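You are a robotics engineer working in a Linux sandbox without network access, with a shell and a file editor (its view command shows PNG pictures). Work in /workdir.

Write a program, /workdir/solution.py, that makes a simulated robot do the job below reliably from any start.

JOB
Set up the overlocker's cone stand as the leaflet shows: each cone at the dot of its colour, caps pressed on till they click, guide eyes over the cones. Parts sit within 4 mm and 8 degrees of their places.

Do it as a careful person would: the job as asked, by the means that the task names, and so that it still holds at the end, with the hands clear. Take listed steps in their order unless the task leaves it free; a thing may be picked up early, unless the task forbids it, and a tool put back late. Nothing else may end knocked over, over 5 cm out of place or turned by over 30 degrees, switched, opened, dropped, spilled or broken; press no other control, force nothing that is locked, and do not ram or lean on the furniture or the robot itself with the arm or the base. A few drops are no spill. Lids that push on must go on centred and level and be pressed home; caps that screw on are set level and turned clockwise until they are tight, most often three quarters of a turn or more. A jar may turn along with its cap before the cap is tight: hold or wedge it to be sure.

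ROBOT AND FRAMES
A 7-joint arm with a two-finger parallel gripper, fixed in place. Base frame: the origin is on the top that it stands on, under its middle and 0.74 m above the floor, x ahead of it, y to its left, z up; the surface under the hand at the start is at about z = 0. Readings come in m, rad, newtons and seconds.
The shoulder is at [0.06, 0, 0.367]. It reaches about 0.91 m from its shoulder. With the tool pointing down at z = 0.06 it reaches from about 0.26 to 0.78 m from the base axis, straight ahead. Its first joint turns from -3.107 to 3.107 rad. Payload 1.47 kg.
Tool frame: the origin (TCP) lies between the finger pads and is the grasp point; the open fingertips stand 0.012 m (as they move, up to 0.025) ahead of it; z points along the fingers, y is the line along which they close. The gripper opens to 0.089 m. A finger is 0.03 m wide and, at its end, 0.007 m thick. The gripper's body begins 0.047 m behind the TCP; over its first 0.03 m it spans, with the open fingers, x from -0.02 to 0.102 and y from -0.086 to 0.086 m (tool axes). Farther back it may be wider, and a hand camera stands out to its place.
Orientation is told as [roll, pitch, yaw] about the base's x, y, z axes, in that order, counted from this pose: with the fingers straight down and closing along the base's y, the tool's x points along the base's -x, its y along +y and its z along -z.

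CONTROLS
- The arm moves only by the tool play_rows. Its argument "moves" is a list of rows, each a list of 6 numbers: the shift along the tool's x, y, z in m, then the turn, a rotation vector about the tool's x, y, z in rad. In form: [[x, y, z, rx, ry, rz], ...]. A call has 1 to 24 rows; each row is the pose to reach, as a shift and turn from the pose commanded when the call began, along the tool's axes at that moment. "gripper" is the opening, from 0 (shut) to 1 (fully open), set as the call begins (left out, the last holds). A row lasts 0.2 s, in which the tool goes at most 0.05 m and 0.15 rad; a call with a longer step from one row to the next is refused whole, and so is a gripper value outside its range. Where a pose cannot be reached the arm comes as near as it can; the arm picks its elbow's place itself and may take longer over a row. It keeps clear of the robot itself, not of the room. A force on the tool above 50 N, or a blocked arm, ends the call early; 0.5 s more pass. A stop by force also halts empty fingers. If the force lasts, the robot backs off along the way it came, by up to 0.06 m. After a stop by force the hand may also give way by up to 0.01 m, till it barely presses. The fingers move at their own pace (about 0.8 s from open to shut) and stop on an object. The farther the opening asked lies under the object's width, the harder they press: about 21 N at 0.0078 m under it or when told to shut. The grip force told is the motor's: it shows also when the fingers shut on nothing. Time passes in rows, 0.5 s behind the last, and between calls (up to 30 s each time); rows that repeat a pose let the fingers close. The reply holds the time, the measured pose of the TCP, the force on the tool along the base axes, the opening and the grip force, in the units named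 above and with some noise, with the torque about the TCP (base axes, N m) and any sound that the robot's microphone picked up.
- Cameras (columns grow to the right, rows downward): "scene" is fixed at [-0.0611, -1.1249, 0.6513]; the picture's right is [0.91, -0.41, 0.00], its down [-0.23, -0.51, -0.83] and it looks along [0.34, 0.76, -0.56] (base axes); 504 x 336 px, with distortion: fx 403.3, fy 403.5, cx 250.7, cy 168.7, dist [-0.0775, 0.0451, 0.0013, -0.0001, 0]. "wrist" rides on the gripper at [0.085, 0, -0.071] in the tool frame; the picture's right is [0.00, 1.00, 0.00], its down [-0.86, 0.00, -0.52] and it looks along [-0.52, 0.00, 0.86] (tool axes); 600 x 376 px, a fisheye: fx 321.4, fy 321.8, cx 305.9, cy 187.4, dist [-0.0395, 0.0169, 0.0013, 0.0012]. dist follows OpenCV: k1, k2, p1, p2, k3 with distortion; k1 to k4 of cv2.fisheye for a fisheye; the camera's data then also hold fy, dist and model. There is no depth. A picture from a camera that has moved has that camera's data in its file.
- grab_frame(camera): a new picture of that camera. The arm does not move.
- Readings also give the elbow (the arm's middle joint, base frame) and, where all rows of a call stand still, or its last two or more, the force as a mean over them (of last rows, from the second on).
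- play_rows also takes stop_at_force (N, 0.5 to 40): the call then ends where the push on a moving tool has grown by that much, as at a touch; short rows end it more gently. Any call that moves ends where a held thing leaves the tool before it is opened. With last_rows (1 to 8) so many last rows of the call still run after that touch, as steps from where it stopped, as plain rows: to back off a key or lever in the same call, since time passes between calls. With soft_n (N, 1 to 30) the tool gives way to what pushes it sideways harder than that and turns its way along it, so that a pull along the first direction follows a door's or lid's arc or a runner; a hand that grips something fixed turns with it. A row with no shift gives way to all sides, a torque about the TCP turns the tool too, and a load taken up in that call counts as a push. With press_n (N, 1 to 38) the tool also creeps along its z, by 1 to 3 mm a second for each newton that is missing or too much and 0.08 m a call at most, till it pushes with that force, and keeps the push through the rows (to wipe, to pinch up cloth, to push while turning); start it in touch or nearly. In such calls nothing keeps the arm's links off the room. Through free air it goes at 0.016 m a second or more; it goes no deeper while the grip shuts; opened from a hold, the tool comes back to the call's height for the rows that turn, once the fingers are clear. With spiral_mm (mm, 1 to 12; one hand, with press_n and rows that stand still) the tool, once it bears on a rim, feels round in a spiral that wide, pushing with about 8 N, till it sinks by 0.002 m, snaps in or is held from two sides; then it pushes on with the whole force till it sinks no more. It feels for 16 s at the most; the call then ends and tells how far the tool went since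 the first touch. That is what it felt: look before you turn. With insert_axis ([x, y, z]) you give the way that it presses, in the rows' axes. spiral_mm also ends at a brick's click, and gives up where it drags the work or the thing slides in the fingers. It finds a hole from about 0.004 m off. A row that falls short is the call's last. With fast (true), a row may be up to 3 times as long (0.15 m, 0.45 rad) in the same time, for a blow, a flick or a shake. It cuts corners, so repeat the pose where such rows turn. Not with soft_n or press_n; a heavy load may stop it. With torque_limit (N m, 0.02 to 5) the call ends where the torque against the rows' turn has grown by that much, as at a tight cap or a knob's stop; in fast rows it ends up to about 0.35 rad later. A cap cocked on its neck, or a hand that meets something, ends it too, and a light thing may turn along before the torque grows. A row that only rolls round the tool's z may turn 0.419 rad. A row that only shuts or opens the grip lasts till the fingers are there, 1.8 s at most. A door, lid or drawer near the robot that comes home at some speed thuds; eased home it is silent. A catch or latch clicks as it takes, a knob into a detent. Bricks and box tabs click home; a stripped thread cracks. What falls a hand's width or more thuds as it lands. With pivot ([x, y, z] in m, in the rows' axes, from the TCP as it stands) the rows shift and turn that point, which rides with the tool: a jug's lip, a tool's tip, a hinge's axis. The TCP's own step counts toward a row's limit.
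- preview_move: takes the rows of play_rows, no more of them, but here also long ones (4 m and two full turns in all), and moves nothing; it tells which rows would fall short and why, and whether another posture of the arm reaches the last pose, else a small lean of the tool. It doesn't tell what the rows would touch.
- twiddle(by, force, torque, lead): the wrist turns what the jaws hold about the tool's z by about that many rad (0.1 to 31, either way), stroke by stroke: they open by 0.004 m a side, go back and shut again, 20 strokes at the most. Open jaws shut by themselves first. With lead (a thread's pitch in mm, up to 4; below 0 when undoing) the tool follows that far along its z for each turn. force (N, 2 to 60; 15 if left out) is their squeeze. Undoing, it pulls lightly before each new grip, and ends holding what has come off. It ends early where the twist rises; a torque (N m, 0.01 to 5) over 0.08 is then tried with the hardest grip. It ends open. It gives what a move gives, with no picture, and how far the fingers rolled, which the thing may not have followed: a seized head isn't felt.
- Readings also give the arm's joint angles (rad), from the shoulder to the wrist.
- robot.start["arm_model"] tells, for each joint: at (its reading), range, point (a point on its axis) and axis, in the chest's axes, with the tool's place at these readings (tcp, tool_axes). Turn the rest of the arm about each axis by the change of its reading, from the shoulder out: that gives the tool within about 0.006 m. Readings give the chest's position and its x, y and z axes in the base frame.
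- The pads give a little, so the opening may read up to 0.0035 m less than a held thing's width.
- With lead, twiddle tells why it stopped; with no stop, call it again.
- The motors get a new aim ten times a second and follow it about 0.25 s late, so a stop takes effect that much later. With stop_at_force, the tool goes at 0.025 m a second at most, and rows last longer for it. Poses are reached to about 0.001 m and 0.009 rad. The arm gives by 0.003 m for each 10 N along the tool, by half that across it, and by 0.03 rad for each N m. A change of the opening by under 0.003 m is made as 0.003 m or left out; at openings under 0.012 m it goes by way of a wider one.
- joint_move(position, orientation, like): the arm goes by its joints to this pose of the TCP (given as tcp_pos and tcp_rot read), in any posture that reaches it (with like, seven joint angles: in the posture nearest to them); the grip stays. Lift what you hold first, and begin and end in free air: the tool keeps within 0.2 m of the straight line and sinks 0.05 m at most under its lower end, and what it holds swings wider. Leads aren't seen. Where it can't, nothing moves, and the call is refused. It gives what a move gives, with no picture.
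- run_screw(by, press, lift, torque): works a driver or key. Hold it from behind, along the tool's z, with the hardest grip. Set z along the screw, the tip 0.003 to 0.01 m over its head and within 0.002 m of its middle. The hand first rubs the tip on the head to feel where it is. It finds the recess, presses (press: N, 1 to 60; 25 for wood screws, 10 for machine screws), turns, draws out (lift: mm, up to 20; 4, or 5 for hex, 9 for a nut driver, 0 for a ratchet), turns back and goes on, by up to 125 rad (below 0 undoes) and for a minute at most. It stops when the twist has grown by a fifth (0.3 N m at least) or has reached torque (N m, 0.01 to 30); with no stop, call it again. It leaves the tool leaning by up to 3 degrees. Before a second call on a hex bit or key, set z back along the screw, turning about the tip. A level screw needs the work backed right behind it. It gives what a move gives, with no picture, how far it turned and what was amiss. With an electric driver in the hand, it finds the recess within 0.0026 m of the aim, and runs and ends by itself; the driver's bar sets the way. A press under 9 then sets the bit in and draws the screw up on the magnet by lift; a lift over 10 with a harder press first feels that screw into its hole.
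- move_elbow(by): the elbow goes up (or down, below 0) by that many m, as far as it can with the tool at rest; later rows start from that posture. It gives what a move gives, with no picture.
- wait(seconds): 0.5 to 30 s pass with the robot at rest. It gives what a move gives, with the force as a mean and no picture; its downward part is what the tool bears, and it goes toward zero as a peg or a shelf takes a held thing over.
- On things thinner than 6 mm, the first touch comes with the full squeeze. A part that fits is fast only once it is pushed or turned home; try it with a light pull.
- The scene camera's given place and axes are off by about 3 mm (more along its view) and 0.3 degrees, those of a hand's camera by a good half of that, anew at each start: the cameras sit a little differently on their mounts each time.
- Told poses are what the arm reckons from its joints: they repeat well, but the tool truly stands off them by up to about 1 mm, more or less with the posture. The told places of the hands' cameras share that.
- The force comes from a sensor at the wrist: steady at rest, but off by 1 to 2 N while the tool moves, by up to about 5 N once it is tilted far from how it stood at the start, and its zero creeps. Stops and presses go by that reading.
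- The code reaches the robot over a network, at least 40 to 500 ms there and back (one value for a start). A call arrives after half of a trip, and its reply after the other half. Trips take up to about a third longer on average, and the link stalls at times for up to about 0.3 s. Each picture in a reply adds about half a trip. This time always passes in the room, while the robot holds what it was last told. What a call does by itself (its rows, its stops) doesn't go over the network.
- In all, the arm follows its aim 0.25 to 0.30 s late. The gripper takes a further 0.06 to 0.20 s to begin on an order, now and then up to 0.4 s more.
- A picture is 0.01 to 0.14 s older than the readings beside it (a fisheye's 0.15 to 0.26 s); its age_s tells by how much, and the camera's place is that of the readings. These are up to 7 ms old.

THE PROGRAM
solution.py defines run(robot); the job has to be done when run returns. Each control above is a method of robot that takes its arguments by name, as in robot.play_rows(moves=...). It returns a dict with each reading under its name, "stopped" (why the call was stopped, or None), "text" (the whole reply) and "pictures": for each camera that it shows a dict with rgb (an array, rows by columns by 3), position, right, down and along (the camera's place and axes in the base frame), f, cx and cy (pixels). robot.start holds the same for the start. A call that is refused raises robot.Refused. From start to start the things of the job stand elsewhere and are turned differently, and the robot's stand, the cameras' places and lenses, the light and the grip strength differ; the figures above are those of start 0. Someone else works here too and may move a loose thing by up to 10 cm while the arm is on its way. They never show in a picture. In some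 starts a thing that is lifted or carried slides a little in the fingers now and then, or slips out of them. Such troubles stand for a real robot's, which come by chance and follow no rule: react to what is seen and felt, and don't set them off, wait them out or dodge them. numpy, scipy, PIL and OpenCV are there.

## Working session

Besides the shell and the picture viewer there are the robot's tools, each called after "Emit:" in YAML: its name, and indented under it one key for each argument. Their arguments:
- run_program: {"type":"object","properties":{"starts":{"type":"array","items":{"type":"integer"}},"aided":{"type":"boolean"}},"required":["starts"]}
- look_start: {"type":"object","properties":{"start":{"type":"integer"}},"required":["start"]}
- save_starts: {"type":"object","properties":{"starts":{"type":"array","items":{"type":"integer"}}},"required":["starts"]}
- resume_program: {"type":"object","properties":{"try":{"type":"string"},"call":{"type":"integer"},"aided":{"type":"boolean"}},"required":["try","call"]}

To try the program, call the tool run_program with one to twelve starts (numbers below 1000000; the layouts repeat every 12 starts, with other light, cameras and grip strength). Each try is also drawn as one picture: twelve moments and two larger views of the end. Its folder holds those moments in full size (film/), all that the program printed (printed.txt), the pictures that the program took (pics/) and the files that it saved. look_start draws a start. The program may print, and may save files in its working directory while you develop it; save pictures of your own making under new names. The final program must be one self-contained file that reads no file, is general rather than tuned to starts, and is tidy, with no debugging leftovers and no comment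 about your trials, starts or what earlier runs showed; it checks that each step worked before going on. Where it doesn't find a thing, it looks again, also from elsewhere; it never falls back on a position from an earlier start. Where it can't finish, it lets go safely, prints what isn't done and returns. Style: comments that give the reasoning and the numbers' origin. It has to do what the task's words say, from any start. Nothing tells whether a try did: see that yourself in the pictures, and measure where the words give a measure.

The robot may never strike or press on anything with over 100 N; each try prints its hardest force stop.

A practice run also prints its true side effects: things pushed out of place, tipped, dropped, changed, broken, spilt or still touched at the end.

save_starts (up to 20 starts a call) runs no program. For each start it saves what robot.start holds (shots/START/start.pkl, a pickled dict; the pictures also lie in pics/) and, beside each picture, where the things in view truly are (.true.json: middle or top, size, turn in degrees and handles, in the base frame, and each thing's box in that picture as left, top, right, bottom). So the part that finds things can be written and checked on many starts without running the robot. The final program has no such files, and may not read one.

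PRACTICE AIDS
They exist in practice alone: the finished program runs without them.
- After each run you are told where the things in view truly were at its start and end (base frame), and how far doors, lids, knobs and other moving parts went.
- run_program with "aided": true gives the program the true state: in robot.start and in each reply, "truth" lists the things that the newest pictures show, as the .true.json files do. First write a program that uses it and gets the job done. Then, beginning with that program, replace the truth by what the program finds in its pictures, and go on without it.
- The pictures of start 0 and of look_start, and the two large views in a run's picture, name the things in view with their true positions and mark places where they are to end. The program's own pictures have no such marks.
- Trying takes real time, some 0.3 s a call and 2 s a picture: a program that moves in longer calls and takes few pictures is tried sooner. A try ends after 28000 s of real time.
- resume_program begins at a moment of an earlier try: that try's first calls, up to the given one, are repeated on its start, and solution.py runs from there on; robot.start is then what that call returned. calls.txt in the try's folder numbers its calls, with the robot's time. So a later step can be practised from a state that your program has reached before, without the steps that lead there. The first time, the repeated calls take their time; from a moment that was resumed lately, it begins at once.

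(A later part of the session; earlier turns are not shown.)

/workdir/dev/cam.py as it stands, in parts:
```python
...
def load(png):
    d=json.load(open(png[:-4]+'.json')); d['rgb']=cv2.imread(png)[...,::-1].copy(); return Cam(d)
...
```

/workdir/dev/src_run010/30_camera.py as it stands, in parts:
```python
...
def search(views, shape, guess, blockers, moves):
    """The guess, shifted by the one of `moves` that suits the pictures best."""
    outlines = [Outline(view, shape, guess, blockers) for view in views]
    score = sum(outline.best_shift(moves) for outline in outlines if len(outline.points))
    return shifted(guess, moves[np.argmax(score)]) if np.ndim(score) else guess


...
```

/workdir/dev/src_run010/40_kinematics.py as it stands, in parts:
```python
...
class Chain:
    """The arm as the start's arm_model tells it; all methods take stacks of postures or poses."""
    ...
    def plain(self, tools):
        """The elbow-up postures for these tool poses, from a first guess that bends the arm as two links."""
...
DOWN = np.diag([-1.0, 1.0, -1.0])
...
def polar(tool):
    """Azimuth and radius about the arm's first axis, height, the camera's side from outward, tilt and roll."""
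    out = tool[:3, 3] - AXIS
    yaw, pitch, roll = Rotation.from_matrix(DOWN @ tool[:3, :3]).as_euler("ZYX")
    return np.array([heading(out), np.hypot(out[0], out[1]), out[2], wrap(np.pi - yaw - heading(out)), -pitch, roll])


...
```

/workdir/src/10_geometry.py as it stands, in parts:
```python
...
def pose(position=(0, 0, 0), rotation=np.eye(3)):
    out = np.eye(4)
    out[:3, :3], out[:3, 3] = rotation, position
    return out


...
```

```bash
cd /workdir/dev; cat > t_q.py <<'E'
from replay import *
st=pickle.load(open('/workdir/shots/0/start.pkl','rb')); chain=Chain(st); print(chain.limits.T)
for f in sorted(glob.glob('/workdir/runs/01[02]*/log.txt')):
    prev=None; Q=[]
    for l in open(f):
        m=re.search(r'^ *(\d+) (\w+) (\d+) .* \d+\.\d (\[[^\]]*\]) (\[[^\]]*\]) F .* q \[([^\]]*)\]',l)
        if not m: continue
        q=np.array(m[6].split(),float); tool=pose(eval(m[4]),Rotation.from_euler('xyz',eval(m[5])).as_matrix()@DOWN); Q.append(q)
        if prev is not None and abs(q[2]-prev[2])>0.35 and m[2]=='play_rows' and abs(q[2])>abs(prev[2]):
            print(f.split('/')[-2],m[1],m[3],prev.round(1),'->',q.round(1),'plain',chain.plain(tool[None])[0][0].round(1),polar(tool)[1:5].round(2))
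        prev=q
    Q=np.array(Q); print(f.split('/')[-2],'min q6',np.sort(Q[:,5])[:3],'max q4',np.sort(Q[:,3])[-3:],'max|q3|',abs(Q[:,2]).max())
E
python3 t_q.py | sed -E 's/ +/ /g'
```

```text
[[-3.0543 -2.0246 -3.0543 -0.0524 -3.0543 -1.6581 -3.0543]
 [ 3.0543 2.0595 3.0543 3.1591 3.0543 3.1067 3.0543]]
010_start4 10 18 [-0.8 0.1 0.1 1.9 -0.4 1.2 2. ] -> [-0.6 -0.2 -0.4 2.3 0.2 0.7 -0.8] plain [-1.1 -0.2 -0. 2.3 0.4 0.7 -0.9] [ 0.48 0.32 0.57 -0.38]
010_start4 27 16 [ 0.4 -0.7 -0.4 2.6 -0.3 1. 0.2] -> [ 0.2 -0.1 -0.8 2.8 -0. 0.6 0.2] plain [-0.6 -0.1 -0. 2.8 0.1 0.6 0.2] [ 0.27 0.12 -0.24 0.2 ]
010_start4 34 6 [ 0. 0.4 -0.4 2.7 0.8 0.3 -0.4] -> [ 0.3 0.1 -0.8 2.8 0.3 0.5 0. ] plain [-0.6 0.1 0. 2.8 0.1 0.5 0.1] [ 0.27 0.09 -0.25 0.2 ]
010_start4 312 14 [-0.8 1. -0.2 1.3 0.3 0.6 -0. ] -> [-0. -0.2 -0.9 2.7 -0.9 0.5 1.4] plain [-0.9 -0.1 0. 2.7 -0.6 0.4 1.2] [ 0.39 0.2 -0.65 -0.35]
010_start4 343 15 [-1. 0.1 -0. 2.3 0. 0.7 0. ] -> [-0.5 0. 0.4 2.6 -0. 0.5 0.1] plain [-0.1 0. 0. 2.6 0. 0.5 0.1] [ 0.37 0.16 -0.13 -0. ]
010_start4 362 18 [-1. 0.3 -0. 2. 0. 0.8 -0.1] -> [-0.6 -0.1 0.4 2.8 0.1 0.4 -0. ] plain [-0.2 -0.1 0. 2.8 -0. 0.4 0.1] [ 0.31 0.13 -0.04 -0. ]
010_start4 369 5 [-0.3 0.4 0. 2.7 -0.5 0. 0.4] -> [-0.6 0.1 0.4 2.8 -0.2 0.2 0.2] plain [-0.2 0.1 -0. 2.8 -0. 0.2 0.1] [ 0.31 0.09 -0.04 -0. ]
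010_start4 387 12 [-0.9 -0.1 0.1 2.7 0. 0.6 -0.3] -> [-0.4 0. 0.5 2.7 0. 0.7 0.1] plain [0.1 0. 0. 2.7 0. 0.7 0.1] [ 0.3 0.13 -0.1 0.2 ]
010_start4 413 18 [-1. 0. 0. 2.5 -0. 0.6 0.1] -> [-0.3 0.1 0.6 2.6 -0. 0.9 0.1] plain [0.3 0.1 0. 2.6 0. 0.9 0. ] [ 0.24 0.12 -0.07 0.5 ]
010_start4 440 18 [-1. 0.2 -0. 2.3 0. 0.6 0. ] -> [-0.2 0.2 0.7 2.4 -0.1 1.2 0.1] plain [0.5 0.2 0. 2.4 0. 1.2 0. ] [ 0.28 0.16 -0.02 0.62]
010_start4 518 18 [-0.8 0.1 0.1 1.9 -0.4 1.2 2. ] -> [-0.7 -0.2 -0.4 2.3 0.3 0.7 -0.8] plain [-1.1 -0.1 -0. 2.3 0.4 0.7 -0.9] [ 0.48 0.32 0.57 -0.38]
010_start4 526 17 [-1. -0.2 0.3 2.4 -0.4 0.8 1.3] -> [-0.6 -0.2 -0.5 2.4 0.4 0.8 -1.2] plain [-1.1 -0.2 -0. 2.4 0.5 0.8 -1.3] [ 0.45 0.32 0.87 -0.43]
010_start4 544 18 [ 0.1 -0.3 0. 2.4 0.4 1.1 -1.7] -> [-0.3 -0.6 0.9 2.5 0.2 0.9 1. ] plain [ 0.7 -0.4 0. 2.5 -0.4 1. 1.4] [ 0.38 0.33 -1.07 -0.32]
010_start4 574 18 [-0.9 0.1 0.2 1.9 -0.4 1.2 2. ] -> [-0.7 -0.2 -0.3 2.3 0.3 0.7 -0.8] plain [-1.1 -0.1 -0. 2.3 0.4 0.7 -0.9] [ 0.48 0.32 0.58 -0.38]
010_start4 584 18 [-0.9 0.1 0.2 1.9 -0.4 1.2 2. ] -> [-0.8 -0.2 -0.2 2.3 0.3 0.7 -0.8] plain [-1.1 -0.1 -0. 2.3 0.4 0.7 -0.9] [ 0.48 0.32 0.57 -0.38]
010_start4 594 18 [-0.8 0.1 0.1 1.9 -0.4 1.2 2. ] -> [-0.8 -0.2 -0.3 2.3 0.3 0.7 -0.8] plain [-1.1 -0.1 -0. 2.3 0.4 0.7 -0.9] [ 0.48 0.32 0.57 -0.38]
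010_start4 min q6 [-0.1 -0.1 0.01] max q4 [2.82 2.88 2.88] max|q3| 1.1
010_start5 7 14 [-0.3 -0.1 -0.1 2. -0. 1.2 0. ] -> [ 0.1 0.1 0.4 1.9 -0.4 1.2 2.1] plain [ 0.5 0.1 0. 1.9 -0.4 1.2 2. ] [ 0.48 0.32 -1.71 -0.38]
010_start5 26 8 [ 0. -0.8 -0.6 2.6 -0.5 1.2 0.4] -> [ 0.3 -0.2 -1. 2. -0.1 1.2 0.1] plain [-0.7 -0.1 -0. 2. 0. 1.2 -0. ] [ 0.45 0.36 0. -0. ]
010_start5 29 18 [-0.6 -0.1 -0. 2. -0. 1.2 0. ] -> [ 0.1 0.5 0.5 1.4 -0.2 1.4 0.1] plain [ 0.4 0.4 0. 1.4 -0. 1.3 -0. ] [0.6 0.36 0.02 0. ]
010_start5 211 16 [-0.6 0. -0. 2.7 -0. 0.6 -0. ] -> [-0.1 0.3 0.4 2.1 -0.1 1. 0.1] plain [0.3 0.2 0. 2.1 0. 1. 0. ] [ 0.45 0.2 -0.04 0.2 ]
010_start5 249 17 [ 0.2 1. 0.3 1.2 -0.4 0.8 0.3] -> [-0.7 -0.3 0.7 2.7 0.6 0.8 -2. ] plain [-0. -0.3 -0. 2.7 0.3 0.7 -1.8] [ 0.32 0.2 1.48 -0.2 ]
010_start5 349 18 [ 0.6 1.1 -0. 1.3 -0.3 0.1 0.3] -> [-1.9 0.9 1.6 2.7 -0.6 0.5 -1. ] plain [-0.1 -0.1 -0. 2.6 1. 0.8 -2.2] [ 0.38 0.21 1.07 -0.65]
010_start5 358 17 [-2.1 1. 1.6 2.8 -0.6 0.6 -1.2] -> [-2.3 0.3 2.3 2.8 -0.4 0.6 0.4] plain [ 0.1 -0.2 0. 2.8 -0. 0.6 0.1] [ 0.32 0.17 -0.09 -0. ]
010_start5 367 18 [ 0. -0.1 0.1 2. 0. 1.2 0. ] -> [-0.4 -0.5 -0.4 2.5 -0.2 1.2 0.3] plain [-0.9 -0.4 -0. 2.5 0. 1.2 0.1] [ 0.29 0.29 -0.11 0.2 ]
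010_start5 min q6 [-0.04 -0.03 -0. ] max q4 [2.83 2.89 2.89] max|q3| 2.32
010_start6 19 9 [ 0.1 0.6 -0.7 1.7 0.8 0.4 -0.6] -> [ 1. -0.2 -1.4 2.3 -0.4 0.3 0.3] plain [-0.4 -0. 0. 2.3 -0. 0.3 0. ] [ 0.54 0.32 -0.01 -0.54]
010_start6 28 16 [ 1.1 -0.7 -0.5 2.6 -0.4 1. 0.3] -> [ 1.2 -0.6 -1.6 2.7 -1.1 0.7 -0.3] plain [-0.2 -0. 0. 2.8 0. 0.4 -1. ] [ 0.31 0.12 1.03 -0. ]
010_start6 30 3 [ 1.2 -0.6 -1.6 2.7 -1.1 0.7 -0.3] -> [ 1.5 -0.6 -2. 2.7 -1.3 0.6 -0.1] plain [-0.2 0.2 0. 2.8 0. 0.2 -1. ] [ 0.31 0.07 1.02 -0. ]
010_start6 239 16 [-0.4 1. 0.1 1.4 0.2 0.1 -0.3] -> [ 1.5 0.6 -1.4 2.7 0.6 -0. 0.4] plain [-0.1 0. 0. 2.6 -1.5 0.4 2. ] [ 0.45 0.2 -0.61 -0.65]
010_start6 246 8 [ 0.8 0.7 -0.6 2.6 0.5 -0.4 0.6] -> [ 1.5 0.6 -1.3 2.7 0.7 -0. 0.4] plain [-0.1 0. 0. 2.6 -1.5 0.4 2. ] [ 0.45 0.2 -0.61 -0.65]
010_start6 249 14 [ 1.5 0.6 -1.3 2.7 0.7 -0. 0.4] -> [ 1.6 0.3 -1.9 2. 0.3 1.2 0.4] plain [-0.2 -0.1 0. 2. -0. 1.2 0.6] [ 0.45 0.36 -0.61 -0. ]
010_start6 284 18 [ 0.4 0.3 0.1 2.4 -0.1 0.5 0.1] -> [-0.1 0.5 -0.2 1.8 0.2 0.9 -0.2] plain [-0.3 0.5 -0. 1.8 -0. 0.9 -0.1] [0.57 0.2 0.07 0. ]
010_start6 345 16 [-0. 0.2 -0.1 2.3 0. 0.6 -0.2] -> [ 0.4 0.1 0.3 2.6 -0.1 0.9 -0. ] plain [ 0.7 0.1 -0. 2.6 -0. 0.9 -0. ] [0.24 0.12 0.08 0.5 ]
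010_start6 372 18 [-0.1 0.4 -0.2 2.1 0.1 0.7 0.2] -> [ 0.4 0.2 0.3 2.5 -0.1 0.4 0.1] plain [ 0.8 0.1 -0. 2.5 -0. 0.4 -0. ] [ 0.39 0.13 0.03 -0. ]
010_start6 398 16 [-0.2 0.6 -0.2 1.8 0.1 0.8 0.1] -> [ 0. 1. -0.7 1.3 -0.2 0.6 1.2] plain [-0.4 0.8 -0. 1.2 -0.9 0.8 1.5] [ 0.77 0.26 -0.81 -0.8 ]
010_start6 408 18 [-0.1 1. -0.7 1.2 -0.1 0.6 1.1] -> [-1.7 -0.1 1.3 2.2 1.2 0.8 -1.7] plain [-0.4 -0. -0. 2.2 1.1 0.6 -1.6] [ 0.54 0.35 0.69 -0.81]
010_start6 min q6 [-0.4 -0.4 -0.4] max q4 [2.79 2.8 2.8 ] max|q3| 2.23
010_start7 71 13 [-0.6 1.1 0.2 1.3 -0. 0.3 -0.3] -> [ 0.4 0.3 -0.6 2.5 -0. -0.1 0.4] plain [-0.3 0.3 -0.1 2.4 -1.2 0.1 1.4] [ 0.51 0.17 -0.26 -0.5 ]
010_start7 84 13 [ 0.4 0.3 -0.6 2.5 0. -0.1 0.4] -> [ 2. 0.1 -2.2 2. 0.1 1.2 0.2] plain [-0.3 -0.1 0. 2. -0. 1.2 0.3] [ 0.45 0.36 -0.31 -0. ]
010_start7 210 15 [-0.4 1.1 0. 1.2 0.1 0.4 -0.2] -> [ 0.5 0. -0.8 2.7 -0.9 -0. 0.8] plain [-0.3 0. 0. 2.7 -0.9 -0. 0.9] [ 0.45 0.2 -0.09 -0.5 ]
010_start7 241 15 [-0.2 0.3 -0. 2. 0. 0.8 -0. ] -> [ 0.2 0.1 0.3 2.5 -0.1 0.6 0. ] plain [ 0.5 0.1 -0. 2.5 -0. 0.6 0. ] [ 0.4 0.16 -0. -0. ]
010_start7 259 18 [-0.3 0.5 -0. 1.8 0. 0.9 -0.1] -> [ 0.2 0. 0.3 2.7 -0. 0.4 -0. ] plain [ 0.5 0. 0. 2.7 -0. 0.4 -0. ] [0.34 0.13 0.02 0. ]
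010_start7 309 15 [-0.2 0.2 0. 2.3 -0. 0.6 -0.2] -> [ 0.2 -0. 0.4 2.7 -0. 0.6 -0.1] plain [ 0.7 -0. 0. 2.7 -0. 0.6 -0.1] [0.29 0.13 0.1 0.2 ]
010_start7 334 18 [-0.2 0.4 -0. 2.1 0. 0.7 0.2] -> [ 0.3 -0. 0.5 2.7 0. 0.8 0. ] plain [ 0.8 -0. 0. 2.7 0. 0.8 0. ] [ 0.25 0.13 -0.05 0.35]
010_start7 362 15 [-0.3 0.6 -0. 1.8 0. 0.8 0.2] -> [-1.1 0.8 0.5 1.3 0.6 0.6 -1.4] plain [-0.8 0.8 0. 1.3 1. 0.8 -1.6] [ 0.75 0.26 0.82 -0.81]
010_start7 372 18 [-1. 0.8 0.4 1.3 0.5 0.6 -1.3] -> [ 0.5 0. -0.5 2.4 -1.4 0.5 2. ] plain [-0. 0. 0. 2.4 -1.4 0.5 2. ] [ 0.5 0.26 -0.64 -0.8 ]
010_start7 408 18 [ 0.7 0.3 -0.8 1.8 -0.2 1.2 1.9] -> [ 1. -0.3 -1.3 2.3 -0.2 0.6 -0.4] plain [-0.3 -0.1 -0. 2.3 0.3 0.6 -0.7] [ 0.51 0.32 0.44 -0.38]
010_start7 409 13 [ 1. -0.3 -1.3 2.3 -0.2 0.6 -0.4] -> [ 1.5 -0.8 -1.7 1.8 -0.4 1.2 -1.4] plain [-0.5 0.2 -0. 1.8 0.4 1.3 -2. ] [ 0.51 0.32 1.7 -0.38]
010_start7 min q6 [-0.55 -0.55 -0.42] max q4 [2.78 2.79 2.79] max|q3| 2.25
012_start0 7 15 [-1.2 -0.1 -0.2 2. -0. 1.2 0. ] -> [-1. 0.1 0.4 1.9 -0.4 1.2 2.1] plain [-0.7 0.1 0. 1.9 -0.4 1.2 2. ] [ 0.48 0.32 -1.71 -0.38]
012_start0 27 18 [ 0.1 -0.7 -0.1 2.6 -0.1 1. 0.1] -> [-0.7 0.8 -0.5 0.9 0.4 1.5 -0.1] plain [-0.9 0.7 0. 1. 0. 1.4 0. ] [ 0.66 0.34 -0.05 -0.01]
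012_start0 42 18 [-0.9 0.1 0.2 1.9 -0.4 1.2 2. ] -> [-0.8 -0.2 -0.3 2.3 0.3 0.7 -0.8] plain [-1.1 -0.1 -0. 2.3 0.4 0.7 -0.9] [ 0.48 0.32 0.57 -0.38]
012_start0 63 6 [-0.8 0.6 -0.2 1.6 0. 0.7 0.4] -> [-1.4 0.6 0.4 1.9 0.6 0.3 -0.3] plain [-1. 0.5 0. 1.9 1. 0.4 -0.5] [ 0.65 0.2 -0.46 -0.33]
012_start0 94 18 [-0.8 0.6 -0.2 1.9 0.4 0.4 -0.5] -> [-1.5 1.2 0.7 1.4 0.1 1.4 -2.3] plain [-1. 1. 0. 1.4 0.6 1.5 -2.6] [ 0.51 0.09 2.05 -0.95]
012_start0 129 18 [-0.7 0.1 0. 1.9 -0.4 1.2 2. ] -> [-0.6 -0.2 -0.4 2.3 0.2 0.7 -0.8] plain [-1.1 -0.1 -0. 2.3 0.4 0.7 -0.9] [ 0.48 0.32 0.57 -0.38]
012_start0 157 18 [-0.8 0.1 0.1 1.9 -0.4 1.2 2. ] -> [-0.7 -0.2 -0.4 2.3 0.3 0.7 -0.8] plain [-1.1 -0.1 -0. 2.3 0.4 0.7 -0.9] [ 0.48 0.32 0.57 -0.38]
012_start0 168 14 [-0.7 -0.5 0.2 2.6 0.1 0.7 -0.1] -> [-0.7 0.1 -0.5 2. 0.5 1.2 -2. ] plain [-1.2 0.1 -0. 2. 0.4 1.2 -1.9] [ 0.48 0.32 1.61 -0.39]
012_start0 174 18 [-0.6 -0.2 -0.5 2.3 0.3 1.2 -1.9] -> [-0.2 -0.8 0.6 2.6 0.5 1.1 -0.4] plain [ 0.4 -0.6 0. 2.6 -0. 1. -0. ] [ 0.33 0.34 0. -0.18]
012_start0 189 15 [-1.2 0.5 -0.1 1.8 0.1 0.1 -0.1] -> [-0.8 1.1 -0.7 0.7 0.1 1.3 1.3] plain [-1.1 1. -0. 0.7 -0.5 1.4 1.5] [ 0.73 0.32 -1.25 -0.52]
012_start0 204 18 [ 0.8 -0.3 -0.1 2.4 -0.4 1.1 1.7] -> [ 0. -0.9 -1.1 2.4 -0.5 1.5 0.8] plain [-1.2 -0.3 -0. 2.5 0.1 1.4 0.2] [ 0.27 0.29 -0.34 0.37]
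012_start0 205 7 [ 0. -0.9 -1.1 2.4 -0.5 1.5 0.8] -> [ 0.2 -0.7 -1.6 2.7 -0.8 1. 0.8] plain [-1.2 -0. 0. 2.7 0.1 0.8 0.2] [ 0.25 0.13 -0.34 0.37]
012_start0 231 16 [-1. -0.6 0.2 2.6 0.2 1. -0.1] -> [-0.8 0.1 -0.4 2. 0.4 1.2 -2. ] plain [-1.2 0.1 -0. 2. 0.4 1.2 -2. ] [ 0.48 0.32 1.61 -0.39]
012_start0 243 18 [-1. -0.4 -0.4 2.4 0.2 1.2 -1.9] -> [-0.2 -0.7 0.5 2.6 0.4 1.1 -0.4] plain [ 0.4 -0.6 -0. 2.6 0. 1. 0. ] [ 0.33 0.34 -0. -0.17]
012_start0 259 15 [-1.3 0.5 -0. 1.8 0.1 0.1 -0.1] -> [-0.8 1.1 -0.7 0.7 0.1 1.4 1.3] plain [-1.1 1. -0. 0.7 -0.5 1.4 1.5] [ 0.73 0.32 -1.25 -0.52]
012_start0 274 15 [ 0.8 -0.3 -0. 2.4 -0.4 1.1 1.7] -> [ 1. -0.1 -1.2 2.8 -0.3 0.4 0.1] plain [-0.1 -0.1 0. 2.8 0. 0.4 -0.1] [ 0.31 0.13 0.09 -0. ]
012_start0 279 6 [ 0.5 0.5 -0.4 2.6 1.2 0.2 -1. ] -> [ 1. 0.2 -0.9 2.8 0.5 0.3 -0.5] plain [-0.1 0.1 0. 2.8 0. 0.2 -0.1] [0.31 0.09 0.08 0. ]
012_start0 293 18 [-0.5 0.1 -0.2 1.9 -0.4 1.2 2. ] -> [-0.2 -0.2 -0.8 2.3 0.1 0.6 -0.7] plain [-1.1 -0.1 -0. 2.3 0.4 0.7 -0.9] [ 0.48 0.32 0.57 -0.38]
012_start0 310 18 [ 0.1 -0.5 0.1 2.6 0.1 0.8 -0.1] -> [-0. -0.2 -1.4 2.1 0.2 1.1 -1.8] plain [-1.5 -0. -0. 2.1 0.4 1.2 -2. ] [ 0.44 0.33 1.62 -0.38]
012_start0 338 15 [-1. 0.5 -0.3 1.7 0.5 0.2 -0.4] -> [-0.8 1.1 -1. 0.7 0.4 1.4 1.2] plain [-1.1 1. -0. 0.7 -0.5 1.4 1.5] [ 0.73 0.32 -1.25 -0.52]
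012_start0 344 10 [-0.1 0.7 -1.2 1.6 0.3 1.1 1.2] -> [ 0.9 0.5 -1.8 2.2 0.1 1. 1.3] plain [-0.7 -0.1 0. 2.2 -0.5 1. 1.7] [ 0.46 0.32 -1.31 -0.39]
012_start0 356 18 [ 0.6 -0.1 -0. 2. 0. 1.2 -0. ] -> [-0.3 -0.4 -0.6 2.3 -0.2 1.2 0.7] plain [-1. -0.3 0. 2.3 -0. 1.2 0.5] [ 0.38 0.36 -0.51 0. ]
012_start0 364 9 [-0.3 -0.3 -1.1 2.6 -0.4 0.7 0.9] -> [-0.4 -1. -1.6 2.9 -0.3 0.3 0.3] plain [-1.7 -0.2 -0. 2.8 1.3 0.9 -0.8] [ 0.36 0.22 -0.63 -0. ]
012_start0 372 15 [-1.3 -0.1 -0. 2. 0. 1.2 0. ] -> [-1. 0.1 0.4 1.9 -0.4 1.2 2.1] plain [-0.7 0.1 0. 1.9 -0.4 1.2 2. ] [ 0.48 0.32 -1.71 -0.38]
012_start0 428 18 [-1.4 0.2 0.1 1.9 0.4 1.2 -1.9] -> [-1.6 -1.4 1.3 2.7 0.8 0.7 0.7] plain [-0.3 -0.4 0. 2.7 -1.1 1. 2. ] [ 0.39 0.32 -0.92 -0.9 ]
012_start0 429 15 [-1.6 -1.4 1.3 2.7 0.8 0.7 0.7] -> [-1.1 -1.4 2.2 2.8 0.9 1.1 1.8] plain [ 1.7 0.9 -0.9 2.8 0.4 0.8 2.2] [ 0.18 0.08 -1.49 -1. ]
012_start0 461 18 [-1. -0. -0.2 2.2 -0.1 0.6 0.3] -> [ 0.3 -1. -1.6 2.6 0.6 0.3 -2. ] plain [-1.4 0.1 -0. 2.5 1.5 1.1 -2.6] [ 0.44 0.24 0.92 -1.18]
012_start0 min q6 [0.13 0.14 0.17] max q4 [2.87 2.87 2.87] max|q3| 2.51
012_start8 7 18 [-1.1 -0.1 -0. 2. -0. 1.2 0. ] -> [-0.6 0.2 0.7 1.8 -0.5 1.3 2.1] plain [ 0.1 0.2 0. 1.8 -0.4 1.3 2. ] [ 0.5 0.32 -1.7 -0.38]
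012_start8 14 18 [-0.6 0.2 0.2 1.8 0.4 1.2 -2. ] -> [-0.3 0.5 -0.2 1.7 0.3 0.3 -0.2] plain [-0.5 0.5 -0. 1.7 -0. 0.3 0. ] [ 0.71 0.31 -0. -0.65]
012_start8 87 14 [-0.2 -0.5 0.3 2.6 0.2 0.7 -0.1] -> [-0.1 0.1 -0.4 1.9 0.5 1.2 -2. ] plain [-0.5 0.1 -0. 1.9 0.4 1.2 -1.9] [ 0.49 0.32 1.61 -0.39]
012_start8 118 18 [ 0.4 -0.3 -0.1 2.6 -0.1 0.4 0.1] -> [ 0.5 -1.2 -2. 2.6 -0.4 0.8 -1.8] plain [-2.6 1.1 1.1 2.6 -0.3 0.7 -1.9] [ 0.3 0.12 1.44 -1.01]
012_start8 139 15 [ 1.4 -0.4 -0.5 2.6 -0.4 0.6 0.3] -> [ 2.4 -0.6 -1.8 1.8 -0.2 1.2 -1.5] plain [ 0.4 0.2 0. 1.8 0.4 1.2 -1.9] [ 0.52 0.32 1.59 -0.39]
012_start8 148 18 [ 0.6 -0.1 -0. 2. -0. 1.2 0. ] -> [ 0. 0.1 -0.5 2.5 0.1 1.2 -0. ] plain [-0.5 0.1 0. 2.5 0. 1.2 0. ] [ 0.23 0.15 -0.08 0.65]
012_start8 185 17 [-0.3 -0.3 -0.3 2.4 0.3 1.2 -1.9] -> [ 0.1 -0.8 0.7 2.6 0.6 1.2 -0.5] plain [ 1. -0.6 0. 2.6 -0. 1. 0. ] [ 0.33 0.33 -0. -0.18]
012_start8 200 15 [-0.6 0.6 0. 1.8 -0.5 -0.1 0.4] -> [-0.1 1. -0.5 0.8 -0.1 1.3 1.4] plain [-0.3 1. -0. 0.7 -0.6 1.4 1.5] [ 0.73 0.31 -1.24 -0.57]
012_start8 212 13 [ 0.6 -0.2 -0.2 2.3 -0.4 1.1 1.7] -> [ 1. -0.3 0.2 2.4 -0.3 1. 1.6] plain [ 1.3 -0.3 0. 2.4 -0.4 1.1 1.7] [ 0.38 0.33 -1.34 -0.31]
012_start8 215 18 [ 1. -0.3 0.2 2.4 -0.3 1. 1.6] -> [ 0.6 -0.5 -1. 2.6 -0.3 1.2 0.4] plain [-0.4 -0.3 -0. 2.6 0. 1.2 0.1] [ 0.25 0.22 -0.13 0.4 ]
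012_start8 221 5 [ 0.5 0.5 -0.7 2.8 0.9 0.6 -0.5] -> [ 0.8 0.2 -1.1 2.8 0.4 0.7 -0.2] plain [-0.4 0.1 0. 2.8 0.1 0.7 0.1] [ 0.22 0.09 -0.2 0.39]
012_start8 235 10 [ 0.9 -0.8 -0.7 2.6 -0.6 1.1 0.5] -> [ 1. -0.3 -1.2 2.4 -0.7 0.4 0.5] plain [-0.2 -0.1 -0. 2.4 0. 0.3 -0. ] [ 0.51 0.32 0. -0.54]
012_start8 241 18 [ 1.3 -0.3 -1.1 2.4 -0.6 0.4 0.4] -> [ 2.4 -0.8 -2.1 1.9 -1.1 1.1 -0.8] plain [ 0.1 0.5 -0. 1.9 -0.3 0.7 -1.2] [0.54 0.13 1.51 0.2 ]
012_start8 251 8 [ 0.6 -1.2 -2.1 2.8 -0.8 -0.1 -1. ] -> [ 0.5 -1.6 -2.5 2.6 -1. -0.2 -1.3] plain [-1.4 1.2 0. 2.4 -1.2 -1.3 -0.5] [ 0.39 0.07 0.7 -1.22]
012_start8 281 16 [-0.4 -0.1 -0.1 2. -0. 1.2 0. ] -> [-0.3 0.2 0.3 1.8 -0.4 1.3 2. ] plain [ 0. 0.2 0. 1.8 -0.4 1.3 2. ] [ 0.51 0.32 -1.7 -0.38]
012_start8 288 18 [-0.4 0.2 -0.1 1.8 0.4 1.3 -2. ] -> [-0.2 0.8 -0.5 1.4 0.6 0.5 -0.3] plain [-0.6 0.7 -0. 1.4 -0.1 0.4 0.1] [ 0.78 0.3 -0.05 -0.65]
012_start8 302 15 [ 0.2 0.8 -0.6 1.8 0.6 -0.5 -0.1] -> [ 1.2 0.4 -1.9 2. 0.4 1.3 -0.2] plain [-0.5 -0.1 0. 2. -0. 1.2 0.1] [ 0.45 0.36 -0.11 -0. ]
012_start8 305 16 [-0.4 -0.1 -0.1 2. -0. 1.2 0. ] -> [-0.2 0.2 0.3 1.8 -0.4 1.3 2. ] plain [ 0. 0.2 0. 1.8 -0.4 1.2 2. ] [ 0.51 0.32 -1.7 -0.38]
012_start8 312 18 [-0.4 0.2 -0.1 1.8 0.4 1.3 -2. ] -> [-0.2 0.5 -0.5 1.7 0.6 0.4 -0.4] plain [-0.6 0.5 0. 1.7 0. 0.3 -0. ] [ 0.72 0.31 0. -0.65]
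012_start8 340 7 [-0.3 0.6 -0.2 1.7 0.9 -0. -0.7] -> [ 0.2 0.4 -0.6 1.9 0.5 0.4 -0.3] plain [-0.4 0.3 0. 1.9 0. 0.4 -0. ] [ 0.64 0.32 0. -0.54]
012_start8 352 15 [ 1.1 -0.6 -0.1 2.6 -0.1 1. 0.1] -> [ 0.8 -0.4 0.5 2.4 -0.2 1. 1.5] plain [ 1.3 -0.3 0. 2.4 -0.4 1.1 1.7] [ 0.38 0.33 -1.34 -0.31]
012_start8 374 16 [-0.5 1. 0.1 1.2 -0.2 0.7 0.3] -> [-0.4 0.8 -0.3 1.8 0. 0.6 1.4] plain [-0.7 0.7 -0. 1.8 -0.3 0.6 1.7] [ 0.57 0.07 -1.35 -0.2 ]
012_start8 399 14 [-0.6 -0.1 -0.2 2. -0. 1.2 0. ] -> [-0.2 0.2 0.2 1.8 -0.4 1.3 2. ] plain [ 0. 0.2 0. 1.8 -0.4 1.3 2. ] [ 0.51 0.32 -1.71 -0.38]
012_start8 423 7 [-0.2 0.6 -0.2 1.7 0.9 0. -0.8] -> [ 0.2 0.4 -0.7 1.9 0.5 0.4 -0.3] plain [-0.4 0.3 0. 1.9 0. 0.4 -0. ] [ 0.64 0.32 0. -0.54]
012_start8 435 15 [ 1.1 -0.6 -0.1 2.6 -0.1 1. 0.1] -> [ 0.8 -0.3 0.4 2.4 -0.2 1. 1.6] plain [ 1.3 -0.3 0. 2.4 -0.4 1.1 1.7] [ 0.38 0.33 -1.34 -0.31]
012_start8 504 18 [-0.4 0. -0. 2. 0.4 1.2 -2. ] -> [ 0.1 -0.8 0.7 2.6 0.6 1.2 -0.5] plain [ 1. -0.6 0. 2.6 -0. 1. 0. ] [ 0.33 0.34 -0. -0.18]
012_start8 520 15 [-0.6 0.6 0. 1.8 -0.4 -0.1 0.4] -> [-0.1 1. -0.5 0.8 -0.1 1.3 1.4] plain [-0.3 1. -0. 0.8 -0.6 1.4 1.5] [ 0.73 0.31 -1.24 -0.57]
012_start8 535 18 [ 1.1 -0.3 0.2 2.4 -0.3 1.1 1.6] -> [ 0.3 -0.4 -0.7 2.6 -1. 0.5 1. ] plain [-0.4 -0.3 0. 2.6 -0.5 0.3 0.7] [ 0.46 0.33 -0.25 -0.59]
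012_start8 574 18 [-0.5 0. 0. 2. 0.4 1.2 -2. ] -> [ 0.1 -0.8 0.7 2.6 0.6 1.2 -0.5] plain [ 1. -0.6 -0. 2.6 0. 1. -0. ] [ 0.33 0.34 0. -0.17]
012_start8 590 15 [-0.6 0.6 0.1 1.7 -0.5 -0. 0.4] -> [-0.1 1. -0.5 0.7 -0.1 1.3 1.4] plain [-0.3 1. -0. 0.7 -0.6 1.4 1.5] [ 0.73 0.32 -1.24 -0.57]
012_start8 605 18 [ 1.1 -0.3 0.2 2.4 -0.3 1.1 1.6] -> [ 0.7 -0.2 -0.7 2.3 -1. 1.2 -1.1] plain [-0.1 -0.1 0. 2.3 -0.9 1.1 -1.1] [0.44 0.33 1.97 0.79]
012_start8 614 10 [-0.2 0.2 -0.3 2.4 1.3 0.2 -1.5] -> [ 0.2 0.6 -0.7 2.3 2.9 0.5 -2.5] plain [-0.5 0.8 -0. 2.5 0. -0.9 0. ] [ 0.49 0.07 -0.01 -0.78]
012_start8 619 11 [ 0.3 0.5 -0.7 2.3 2.8 0.4 -2.5] -> [ 1.6 0.6 -2. 2.5 1.1 0.6 -0.8] plain [-0.4 -0.2 0. 2.6 -0. 0.3 0. ] [ 0.48 0.32 -0. -0.55]
012_start8 650 10 [ 0.6 0.7 -1.3 1.8 1.1 0.7 -0.7] -> [ 1.7 0.7 -2. 2.5 1.1 0.7 -0.7] plain [-0.3 -0.3 0. 2.6 -0. 0.4 0. ] [ 0.46 0.32 -0. -0.48]
012_start8 685 12 [ 0.4 1.4 -1.5 1.5 1.2 1.9 -0.3] -> [ 0.9 1.2 -2. 1.9 1.1 1.8 -0.4] plain [-0.4 -0.1 -0. 2. 0. 1.2 0.4] [ 0.45 0.36 -0.41 0. ]
012_start8 724 7 [-0.2 0.6 -0.2 1.7 1. 0. -0.8] -> [ 0.2 0.4 -0.7 1.9 0.5 0.4 -0.4] plain [-0.4 0.3 0. 1.9 0. 0.4 -0. ] [ 0.64 0.32 -0. -0.54]
012_start8 767 7 [-0.2 0.6 -0.3 1.7 1. 0. -0.9] -> [ 0.3 0.4 -0.8 1.9 0.6 0.4 -0.4] plain [-0.4 0.3 -0. 1.9 -0. 0.4 0. ] [ 0.64 0.32 0. -0.54]
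012_start8 779 15 [ 1.2 -0.6 -0.2 2.6 -0.2 1. 0.1] -> [ 0.9 -0.3 0.3 2.4 -0.2 1. 1.6] plain [ 1.3 -0.3 0. 2.4 -0.4 1.1 1.7] [ 0.38 0.33 -1.35 -0.31]
012_start8 821 15 [-0.3 -0.3 0.2 2.6 0.1 0.4 -0.1] -> [-0.4 0.4 -0.2 1.5 0.5 1.3 -1.9] plain [-0.6 0.4 0. 1.5 0.4 1.3 -1.9] [ 0.58 0.32 1.59 -0.4 ]
012_start8 837 7 [-0.2 0.6 -0.3 1.7 1.1 0. -0.9] -> [ 0.3 0.4 -0.8 1.9 0.6 0.4 -0.4] plain [-0.4 0.3 0. 1.9 0. 0.4 -0. ] [ 0.64 0.32 0. -0.54]
012_start8 849 18 [ 1.2 -0.6 -0.2 2.6 -0.2 1. 0.1] -> [ 0.5 0.4 -0.8 1.6 0.3 1.6 0. ] plain [-0.2 0.3 0. 1.6 0.1 1.5 0.2] [ 0.5 0.34 -0.28 0.27]
012_start8 858 13 [-0.2 1.1 -0.6 1. 0.6 1.6 0. ] -> [ 0.7 -0.2 -1. 2. -0.2 1.2 0.5] plain [-0.4 -0.1 0. 2. 0. 1.2 0.3] [ 0.45 0.36 -0.35 0. ]
012_start8 885 7 [-0.2 0.6 -0.2 1.7 1. 0. -0.8] -> [ 0.2 0.4 -0.7 1.9 0.5 0.4 -0.4] plain [-0.4 0.3 -0. 1.9 -0. 0.4 0. ] [ 0.64 0.32 0. -0.54]
012_start8 897 15 [ 1.1 -0.6 -0.1 2.6 -0.1 1. 0.1] -> [ 0.8 -0.3 0.4 2.4 -0.2 1. 1.6] plain [ 1.3 -0.3 0. 2.4 -0.4 1.1 1.7] [ 0.38 0.33 -1.34 -0.31]
012_start8 min q6 [-1.59 -1.19 -1.12] max q4 [2.77 2.77 2.78] max|q3| 2.74
012_start9 7 14 [-1. -0.1 -0. 2. -0. 1.2 0. ] -> [-0.6 0.2 0.4 1.9 -0.4 1.3 2.1] plain [-0.2 0.1 0. 1.9 -0.4 1.2 2. ] [ 0.49 0.32 -1.71 -0.38]
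012_start9 26 8 [-0.4 -0.9 -0.7 2.6 -0.6 1.3 0.6] -> [ 0.1 -0.3 -1.2 2. -0.3 1.2 0.2] plain [-1.3 -0.1 -0. 2. 0. 1.2 -0. ] [ 0.45 0.36 0. -0. ]
012_start9 42 13 [-0.7 -0. -0.2 2.5 -2. 0.1 1.1] -> [-0.2 -0.1 -0.6 2. -0.1 1.2 -0.8] plain [-0.9 -0.1 -0. 2. 0. 1.2 -0.9] [ 0.45 0.36 0.9 -0. ]
012_start9 45 15 [-0.8 -0.1 -0. 2. -0. 1.2 0. ] -> [-0.6 0.2 0.4 1.9 -0.4 1.3 2.1] plain [-0.2 0.1 0. 1.9 -0.4 1.2 2. ] [ 0.49 0.32 -1.71 -0.38]
012_start9 59 15 [-0.8 -0.3 0.1 2.6 0.1 0.3 -0.1] -> [-0.9 0.5 -0.2 1.5 0.5 1.3 -1.9] plain [-1.1 0.5 0. 1.5 0.4 1.3 -1.9] [ 0.59 0.32 1.59 -0.39]
012_start9 72 18 [-1.2 0.2 0.2 2.7 2.1 0.5 -2.8] -> [-0.9 0.3 0.8 2.2 -0.7 1.1 -0.8] plain [-0.2 0.2 -0. 2.2 -0.5 1. -0.9] [0.45 0.21 1.48 0.45]
012_start9 95 11 [-0.2 0.5 -0.1 1.8 0. 0.8 -0.1] -> [ 0.5 0.8 -0.5 1.7 -0.8 1.2 0.7] plain [ 0.2 0.8 -0. 1.6 -1.1 1.4 0.8] [ 0.57 0.19 0.11 -0. ]
012_start9 107 18 [-0.3 0.1 0.1 1.9 -0.4 1.2 2. ] -> [-0.2 -0.1 -0.4 2.3 0.3 0.7 -0.8] plain [-0.6 -0.1 -0. 2.3 0.4 0.7 -0.9] [ 0.49 0.32 0.57 -0.38]
012_start9 136 18 [-0.3 0.1 0.1 1.9 -0.4 1.2 2. ] -> [-0.2 -0.1 -0.4 2.3 0.3 0.7 -0.8] plain [-0.6 -0.1 -0. 2.3 0.4 0.7 -0.9] [ 0.49 0.32 0.57 -0.38]
012_start9 157 18 [-0.2 0.1 -0. 1.9 -0.4 1.2 2. ] -> [-0.2 -0.1 -0.4 2.3 0.3 0.7 -0.8] plain [-0.6 -0.1 -0. 2.3 0.4 0.7 -0.9] [ 0.49 0.32 0.57 -0.38]
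012_start9 167 18 [ 0.4 0.5 -0.6 1.7 0.5 0.5 -0.3] -> [ 1. 1.3 -1.1 1.8 0.5 0.5 1.3] plain [ 0.1 0.8 -0. 1.8 -1.1 0.8 2.3] [ 0.6 0.1 -1.14 -0.78]
012_start9 200 18 [ 0.2 0.9 -0.2 1.4 -0.1 0.8 -1.4] -> [-0.2 1. 0.6 1.9 0.9 -0.8 -0.8] plain [ 0.3 0.9 -0.1 2. 0.6 -0.6 -0.1] [ 0.63 0.09 -0.32 -0.83]
012_start9 201 11 [-0.2 1. 0.6 1.9 0.9 -0.8 -0.8] -> [ 1.2 1.7 -1.2 1.7 0.2 0.5 1.7] plain [ 0.6 1.1 -0.4 1.6 -1.3 0.9 2.5] [ 0.63 0.08 -1.04 -1.22]
012_start9 232 18 [-0.3 0.1 0.1 1.9 -0.4 1.2 2. ] -> [-0.2 -0.1 -0.4 2.3 0.3 0.7 -0.8] plain [-0.6 -0.1 -0. 2.3 0.4 0.7 -0.9] [ 0.49 0.32 0.57 -0.38]
012_start9 253 15 [-1.2 -0.1 -0. 2. -0. 1.2 0. ] -> [-0.7 0.2 0.5 1.9 -0.4 1.3 2.1] plain [-0.2 0.1 0. 1.9 -0.4 1.2 2. ] [ 0.49 0.32 -1.71 -0.38]
012_start9 260 18 [-0.7 0.1 -0. 1.9 0.4 1.2 -2. ] -> [-0.9 -0.5 0.3 2.6 0.3 0.6 -0.2] plain [-0.5 -0.4 -0. 2.6 0. 0.6 -0. ] [ 0.41 0.32 -0. -0.37]
012_start9 280 17 [-0.6 -0.1 0. 2.2 0.4 1.2 -2. ] -> [-1.1 0.2 -0.4 1.9 0.5 1.2 -2. ] plain [-1.5 0.1 -0. 1.9 0.4 1.2 -1.9] [ 0.5 0.32 1.61 -0.39]
012_start9 286 18 [-1.1 -0.2 -0.4 2.2 0.3 1.2 -1.9] -> [-0.5 0.5 0.5 2.1 -0.3 1. 0. ] plain [-0. 0.4 -0. 2.1 -0.1 1. -0.1] [0.41 0.12 0.24 0.39]
012_start9 294 18 [-0.5 0.5 0.4 2.2 -0.4 1. 0. ] -> [ 1.5 0.9 -0.6 2.5 2.1 -0.6 -0.2] plain [ 0.8 0.7 -0.1 2.6 1.7 -1. 0.1] [ 0.35 0.16 -0.93 -1.09]
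012_start9 301 18 [ 1.4 0.9 -0.4 2.3 2.3 -0.9 -0.2] -> [-0.7 0.8 0.6 1.3 3.1 -1.4 -2.3] plain [-0.4 0.2 0. 2. 0.3 1.3 0.5] [ 0.42 0.25 -0.83 0.48]
012_start9 309 18 [-1. 1.1 1. 1.5 2.8 -1.3 -2. ] -> [-2. 0.4 1.9 2.5 2.2 -0.1 -2.7] plain [ 1.2 -0.6 -1.3 2.8 0.7 -0.3 -1.3] [ 0.42 0.22 0.37 -0.73]
012_start9 325 18 [ 0.1 -0.1 0. 2. 0. 1.2 -0. ] -> [-0.5 -0.8 -0.8 2.8 -0.8 0.7 0.4] plain [-1.2 -0.6 -0. 2.9 0.1 0.5 -0.3] [ 0.35 0.28 0.15 -0.39]
012_start9 336 6 [-0. 0.7 -0.7 2.6 0.1 -0. 1.4] -> [ 0.4 0.4 -1.1 2.7 0. 0.2 1.5] plain [-0.8 0.2 -0. 2.6 -1. 0.4 2.2] [ 0.38 0.11 -1.19 -0.39]
012_start9 338 14 [ 0.4 0.4 -1.1 2.7 0. 0.2 1.5] -> [ 1.3 0.1 -2.3 2. 0.1 1.2 1.1] plain [-0.9 -0.1 0. 2. -0. 1.2 1.2] [ 0.45 0.36 -1.19 -0. ]
012_start9 341 15 [-0.9 -0.1 -0. 2. 0. 1.2 0. ] -> [-0.6 0.2 0.4 1.9 -0.4 1.3 2.1] plain [-0.2 0.1 0. 1.9 -0.4 1.2 2. ] [ 0.49 0.32 -1.71 -0.38]
012_start9 363 18 [-1.4 0.7 -0. 1.8 0.3 1. 0.5] -> [-0.4 0.2 0.4 2.4 -1.4 1.3 2.6] plain [-0. 0.2 -0. 2.4 -1.4 1.2 2.6] [ 0.45 0.24 -1.08 -1.18]
012_start9 min q6 [-1.43 -1.42 -1.33] max q4 [2.84 2.88 2.91] max|q3| 2.26
```

```bash
cd /workdir && ls && ls dev src && wc -l src/*.py && cat dev/build.sh dev/bx.sh
```

```text
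dev
pics
runs
shots
solution.py
src
start0
dev:
base.py
bench0.pkl
bench1.pkl
bench10.pkl
bench11.pkl
bench2.pkl
bench3.pkl
bench4.pkl
bench5.pkl
bench6.pkl
bench7.pkl
bench8.pkl
bench9.pkl
build.sh
bx.sh
cache
calib.pkl
calib.py
cam.py
colours.py
crop.py
ctx.sh
d_cap.png
d_cone.png
d_holder.png
d_pad.png
data.py
dbg.py
dims.py
ed1.py
ed2.py
ed3.py
ed4.py
ed5.py
ed6.py
ev.sh
exp_drop.py
exp_job.py
exp_right.py
exp_survey.py
iktest.py
kin.py
lib.py
mont.py
o1.txt
o2.txt
replay.py
scene0.png
scene_all.png
seg.sh
src_run008
src_run009
src_run010
stands.pkl
sub.py
summ.py
t_det.py
t_drop.py
t_f2.py
t_fall.py
t_hand.py
t_leaf.py
t_leaf2.py
t_m.py
t_miss.py
t_parts.py
t_plan.py
t_q.py
t_right.py
t_seat.py
t_show.py
t_slide.py
t_spot.py
t_state.py
t_v.py
tail_log.py
v.png
v2.png
wrist0.png
wrist_all.png

src:
10_geometry.py
20_shapes.py
30_camera.py
35_spotting.py
40_kinematics.py
50_arm.py
60_bench.py
70_planning.py
80_job.py
  204 src/10_geometry.py
   78 src/20_shapes.py
  195 src/30_camera.py
   89 src/35_spotting.py
  129 src/40_kinematics.py
   88 src/50_arm.py
  347 src/60_bench.py
  211 src/70_planning.py
  452 src/80_job.py
 1793 total
#!/bin/sh
cd /workdir && cat src/*.py dev/tail_log.py > solution.py && python3 -m py_compile solution.py && rm -rf __pycache__ && wc solution.py
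#!/bin/sh
# bx.sh experiment.py 'python lines'
cd /workdir && (cat src/*.py dev/tail_log.py; echo "$2"; cat dev/$1) > solution.py && python3 -m py_compile solution.py && rm -rf __pycache__ && wc solution.py
```

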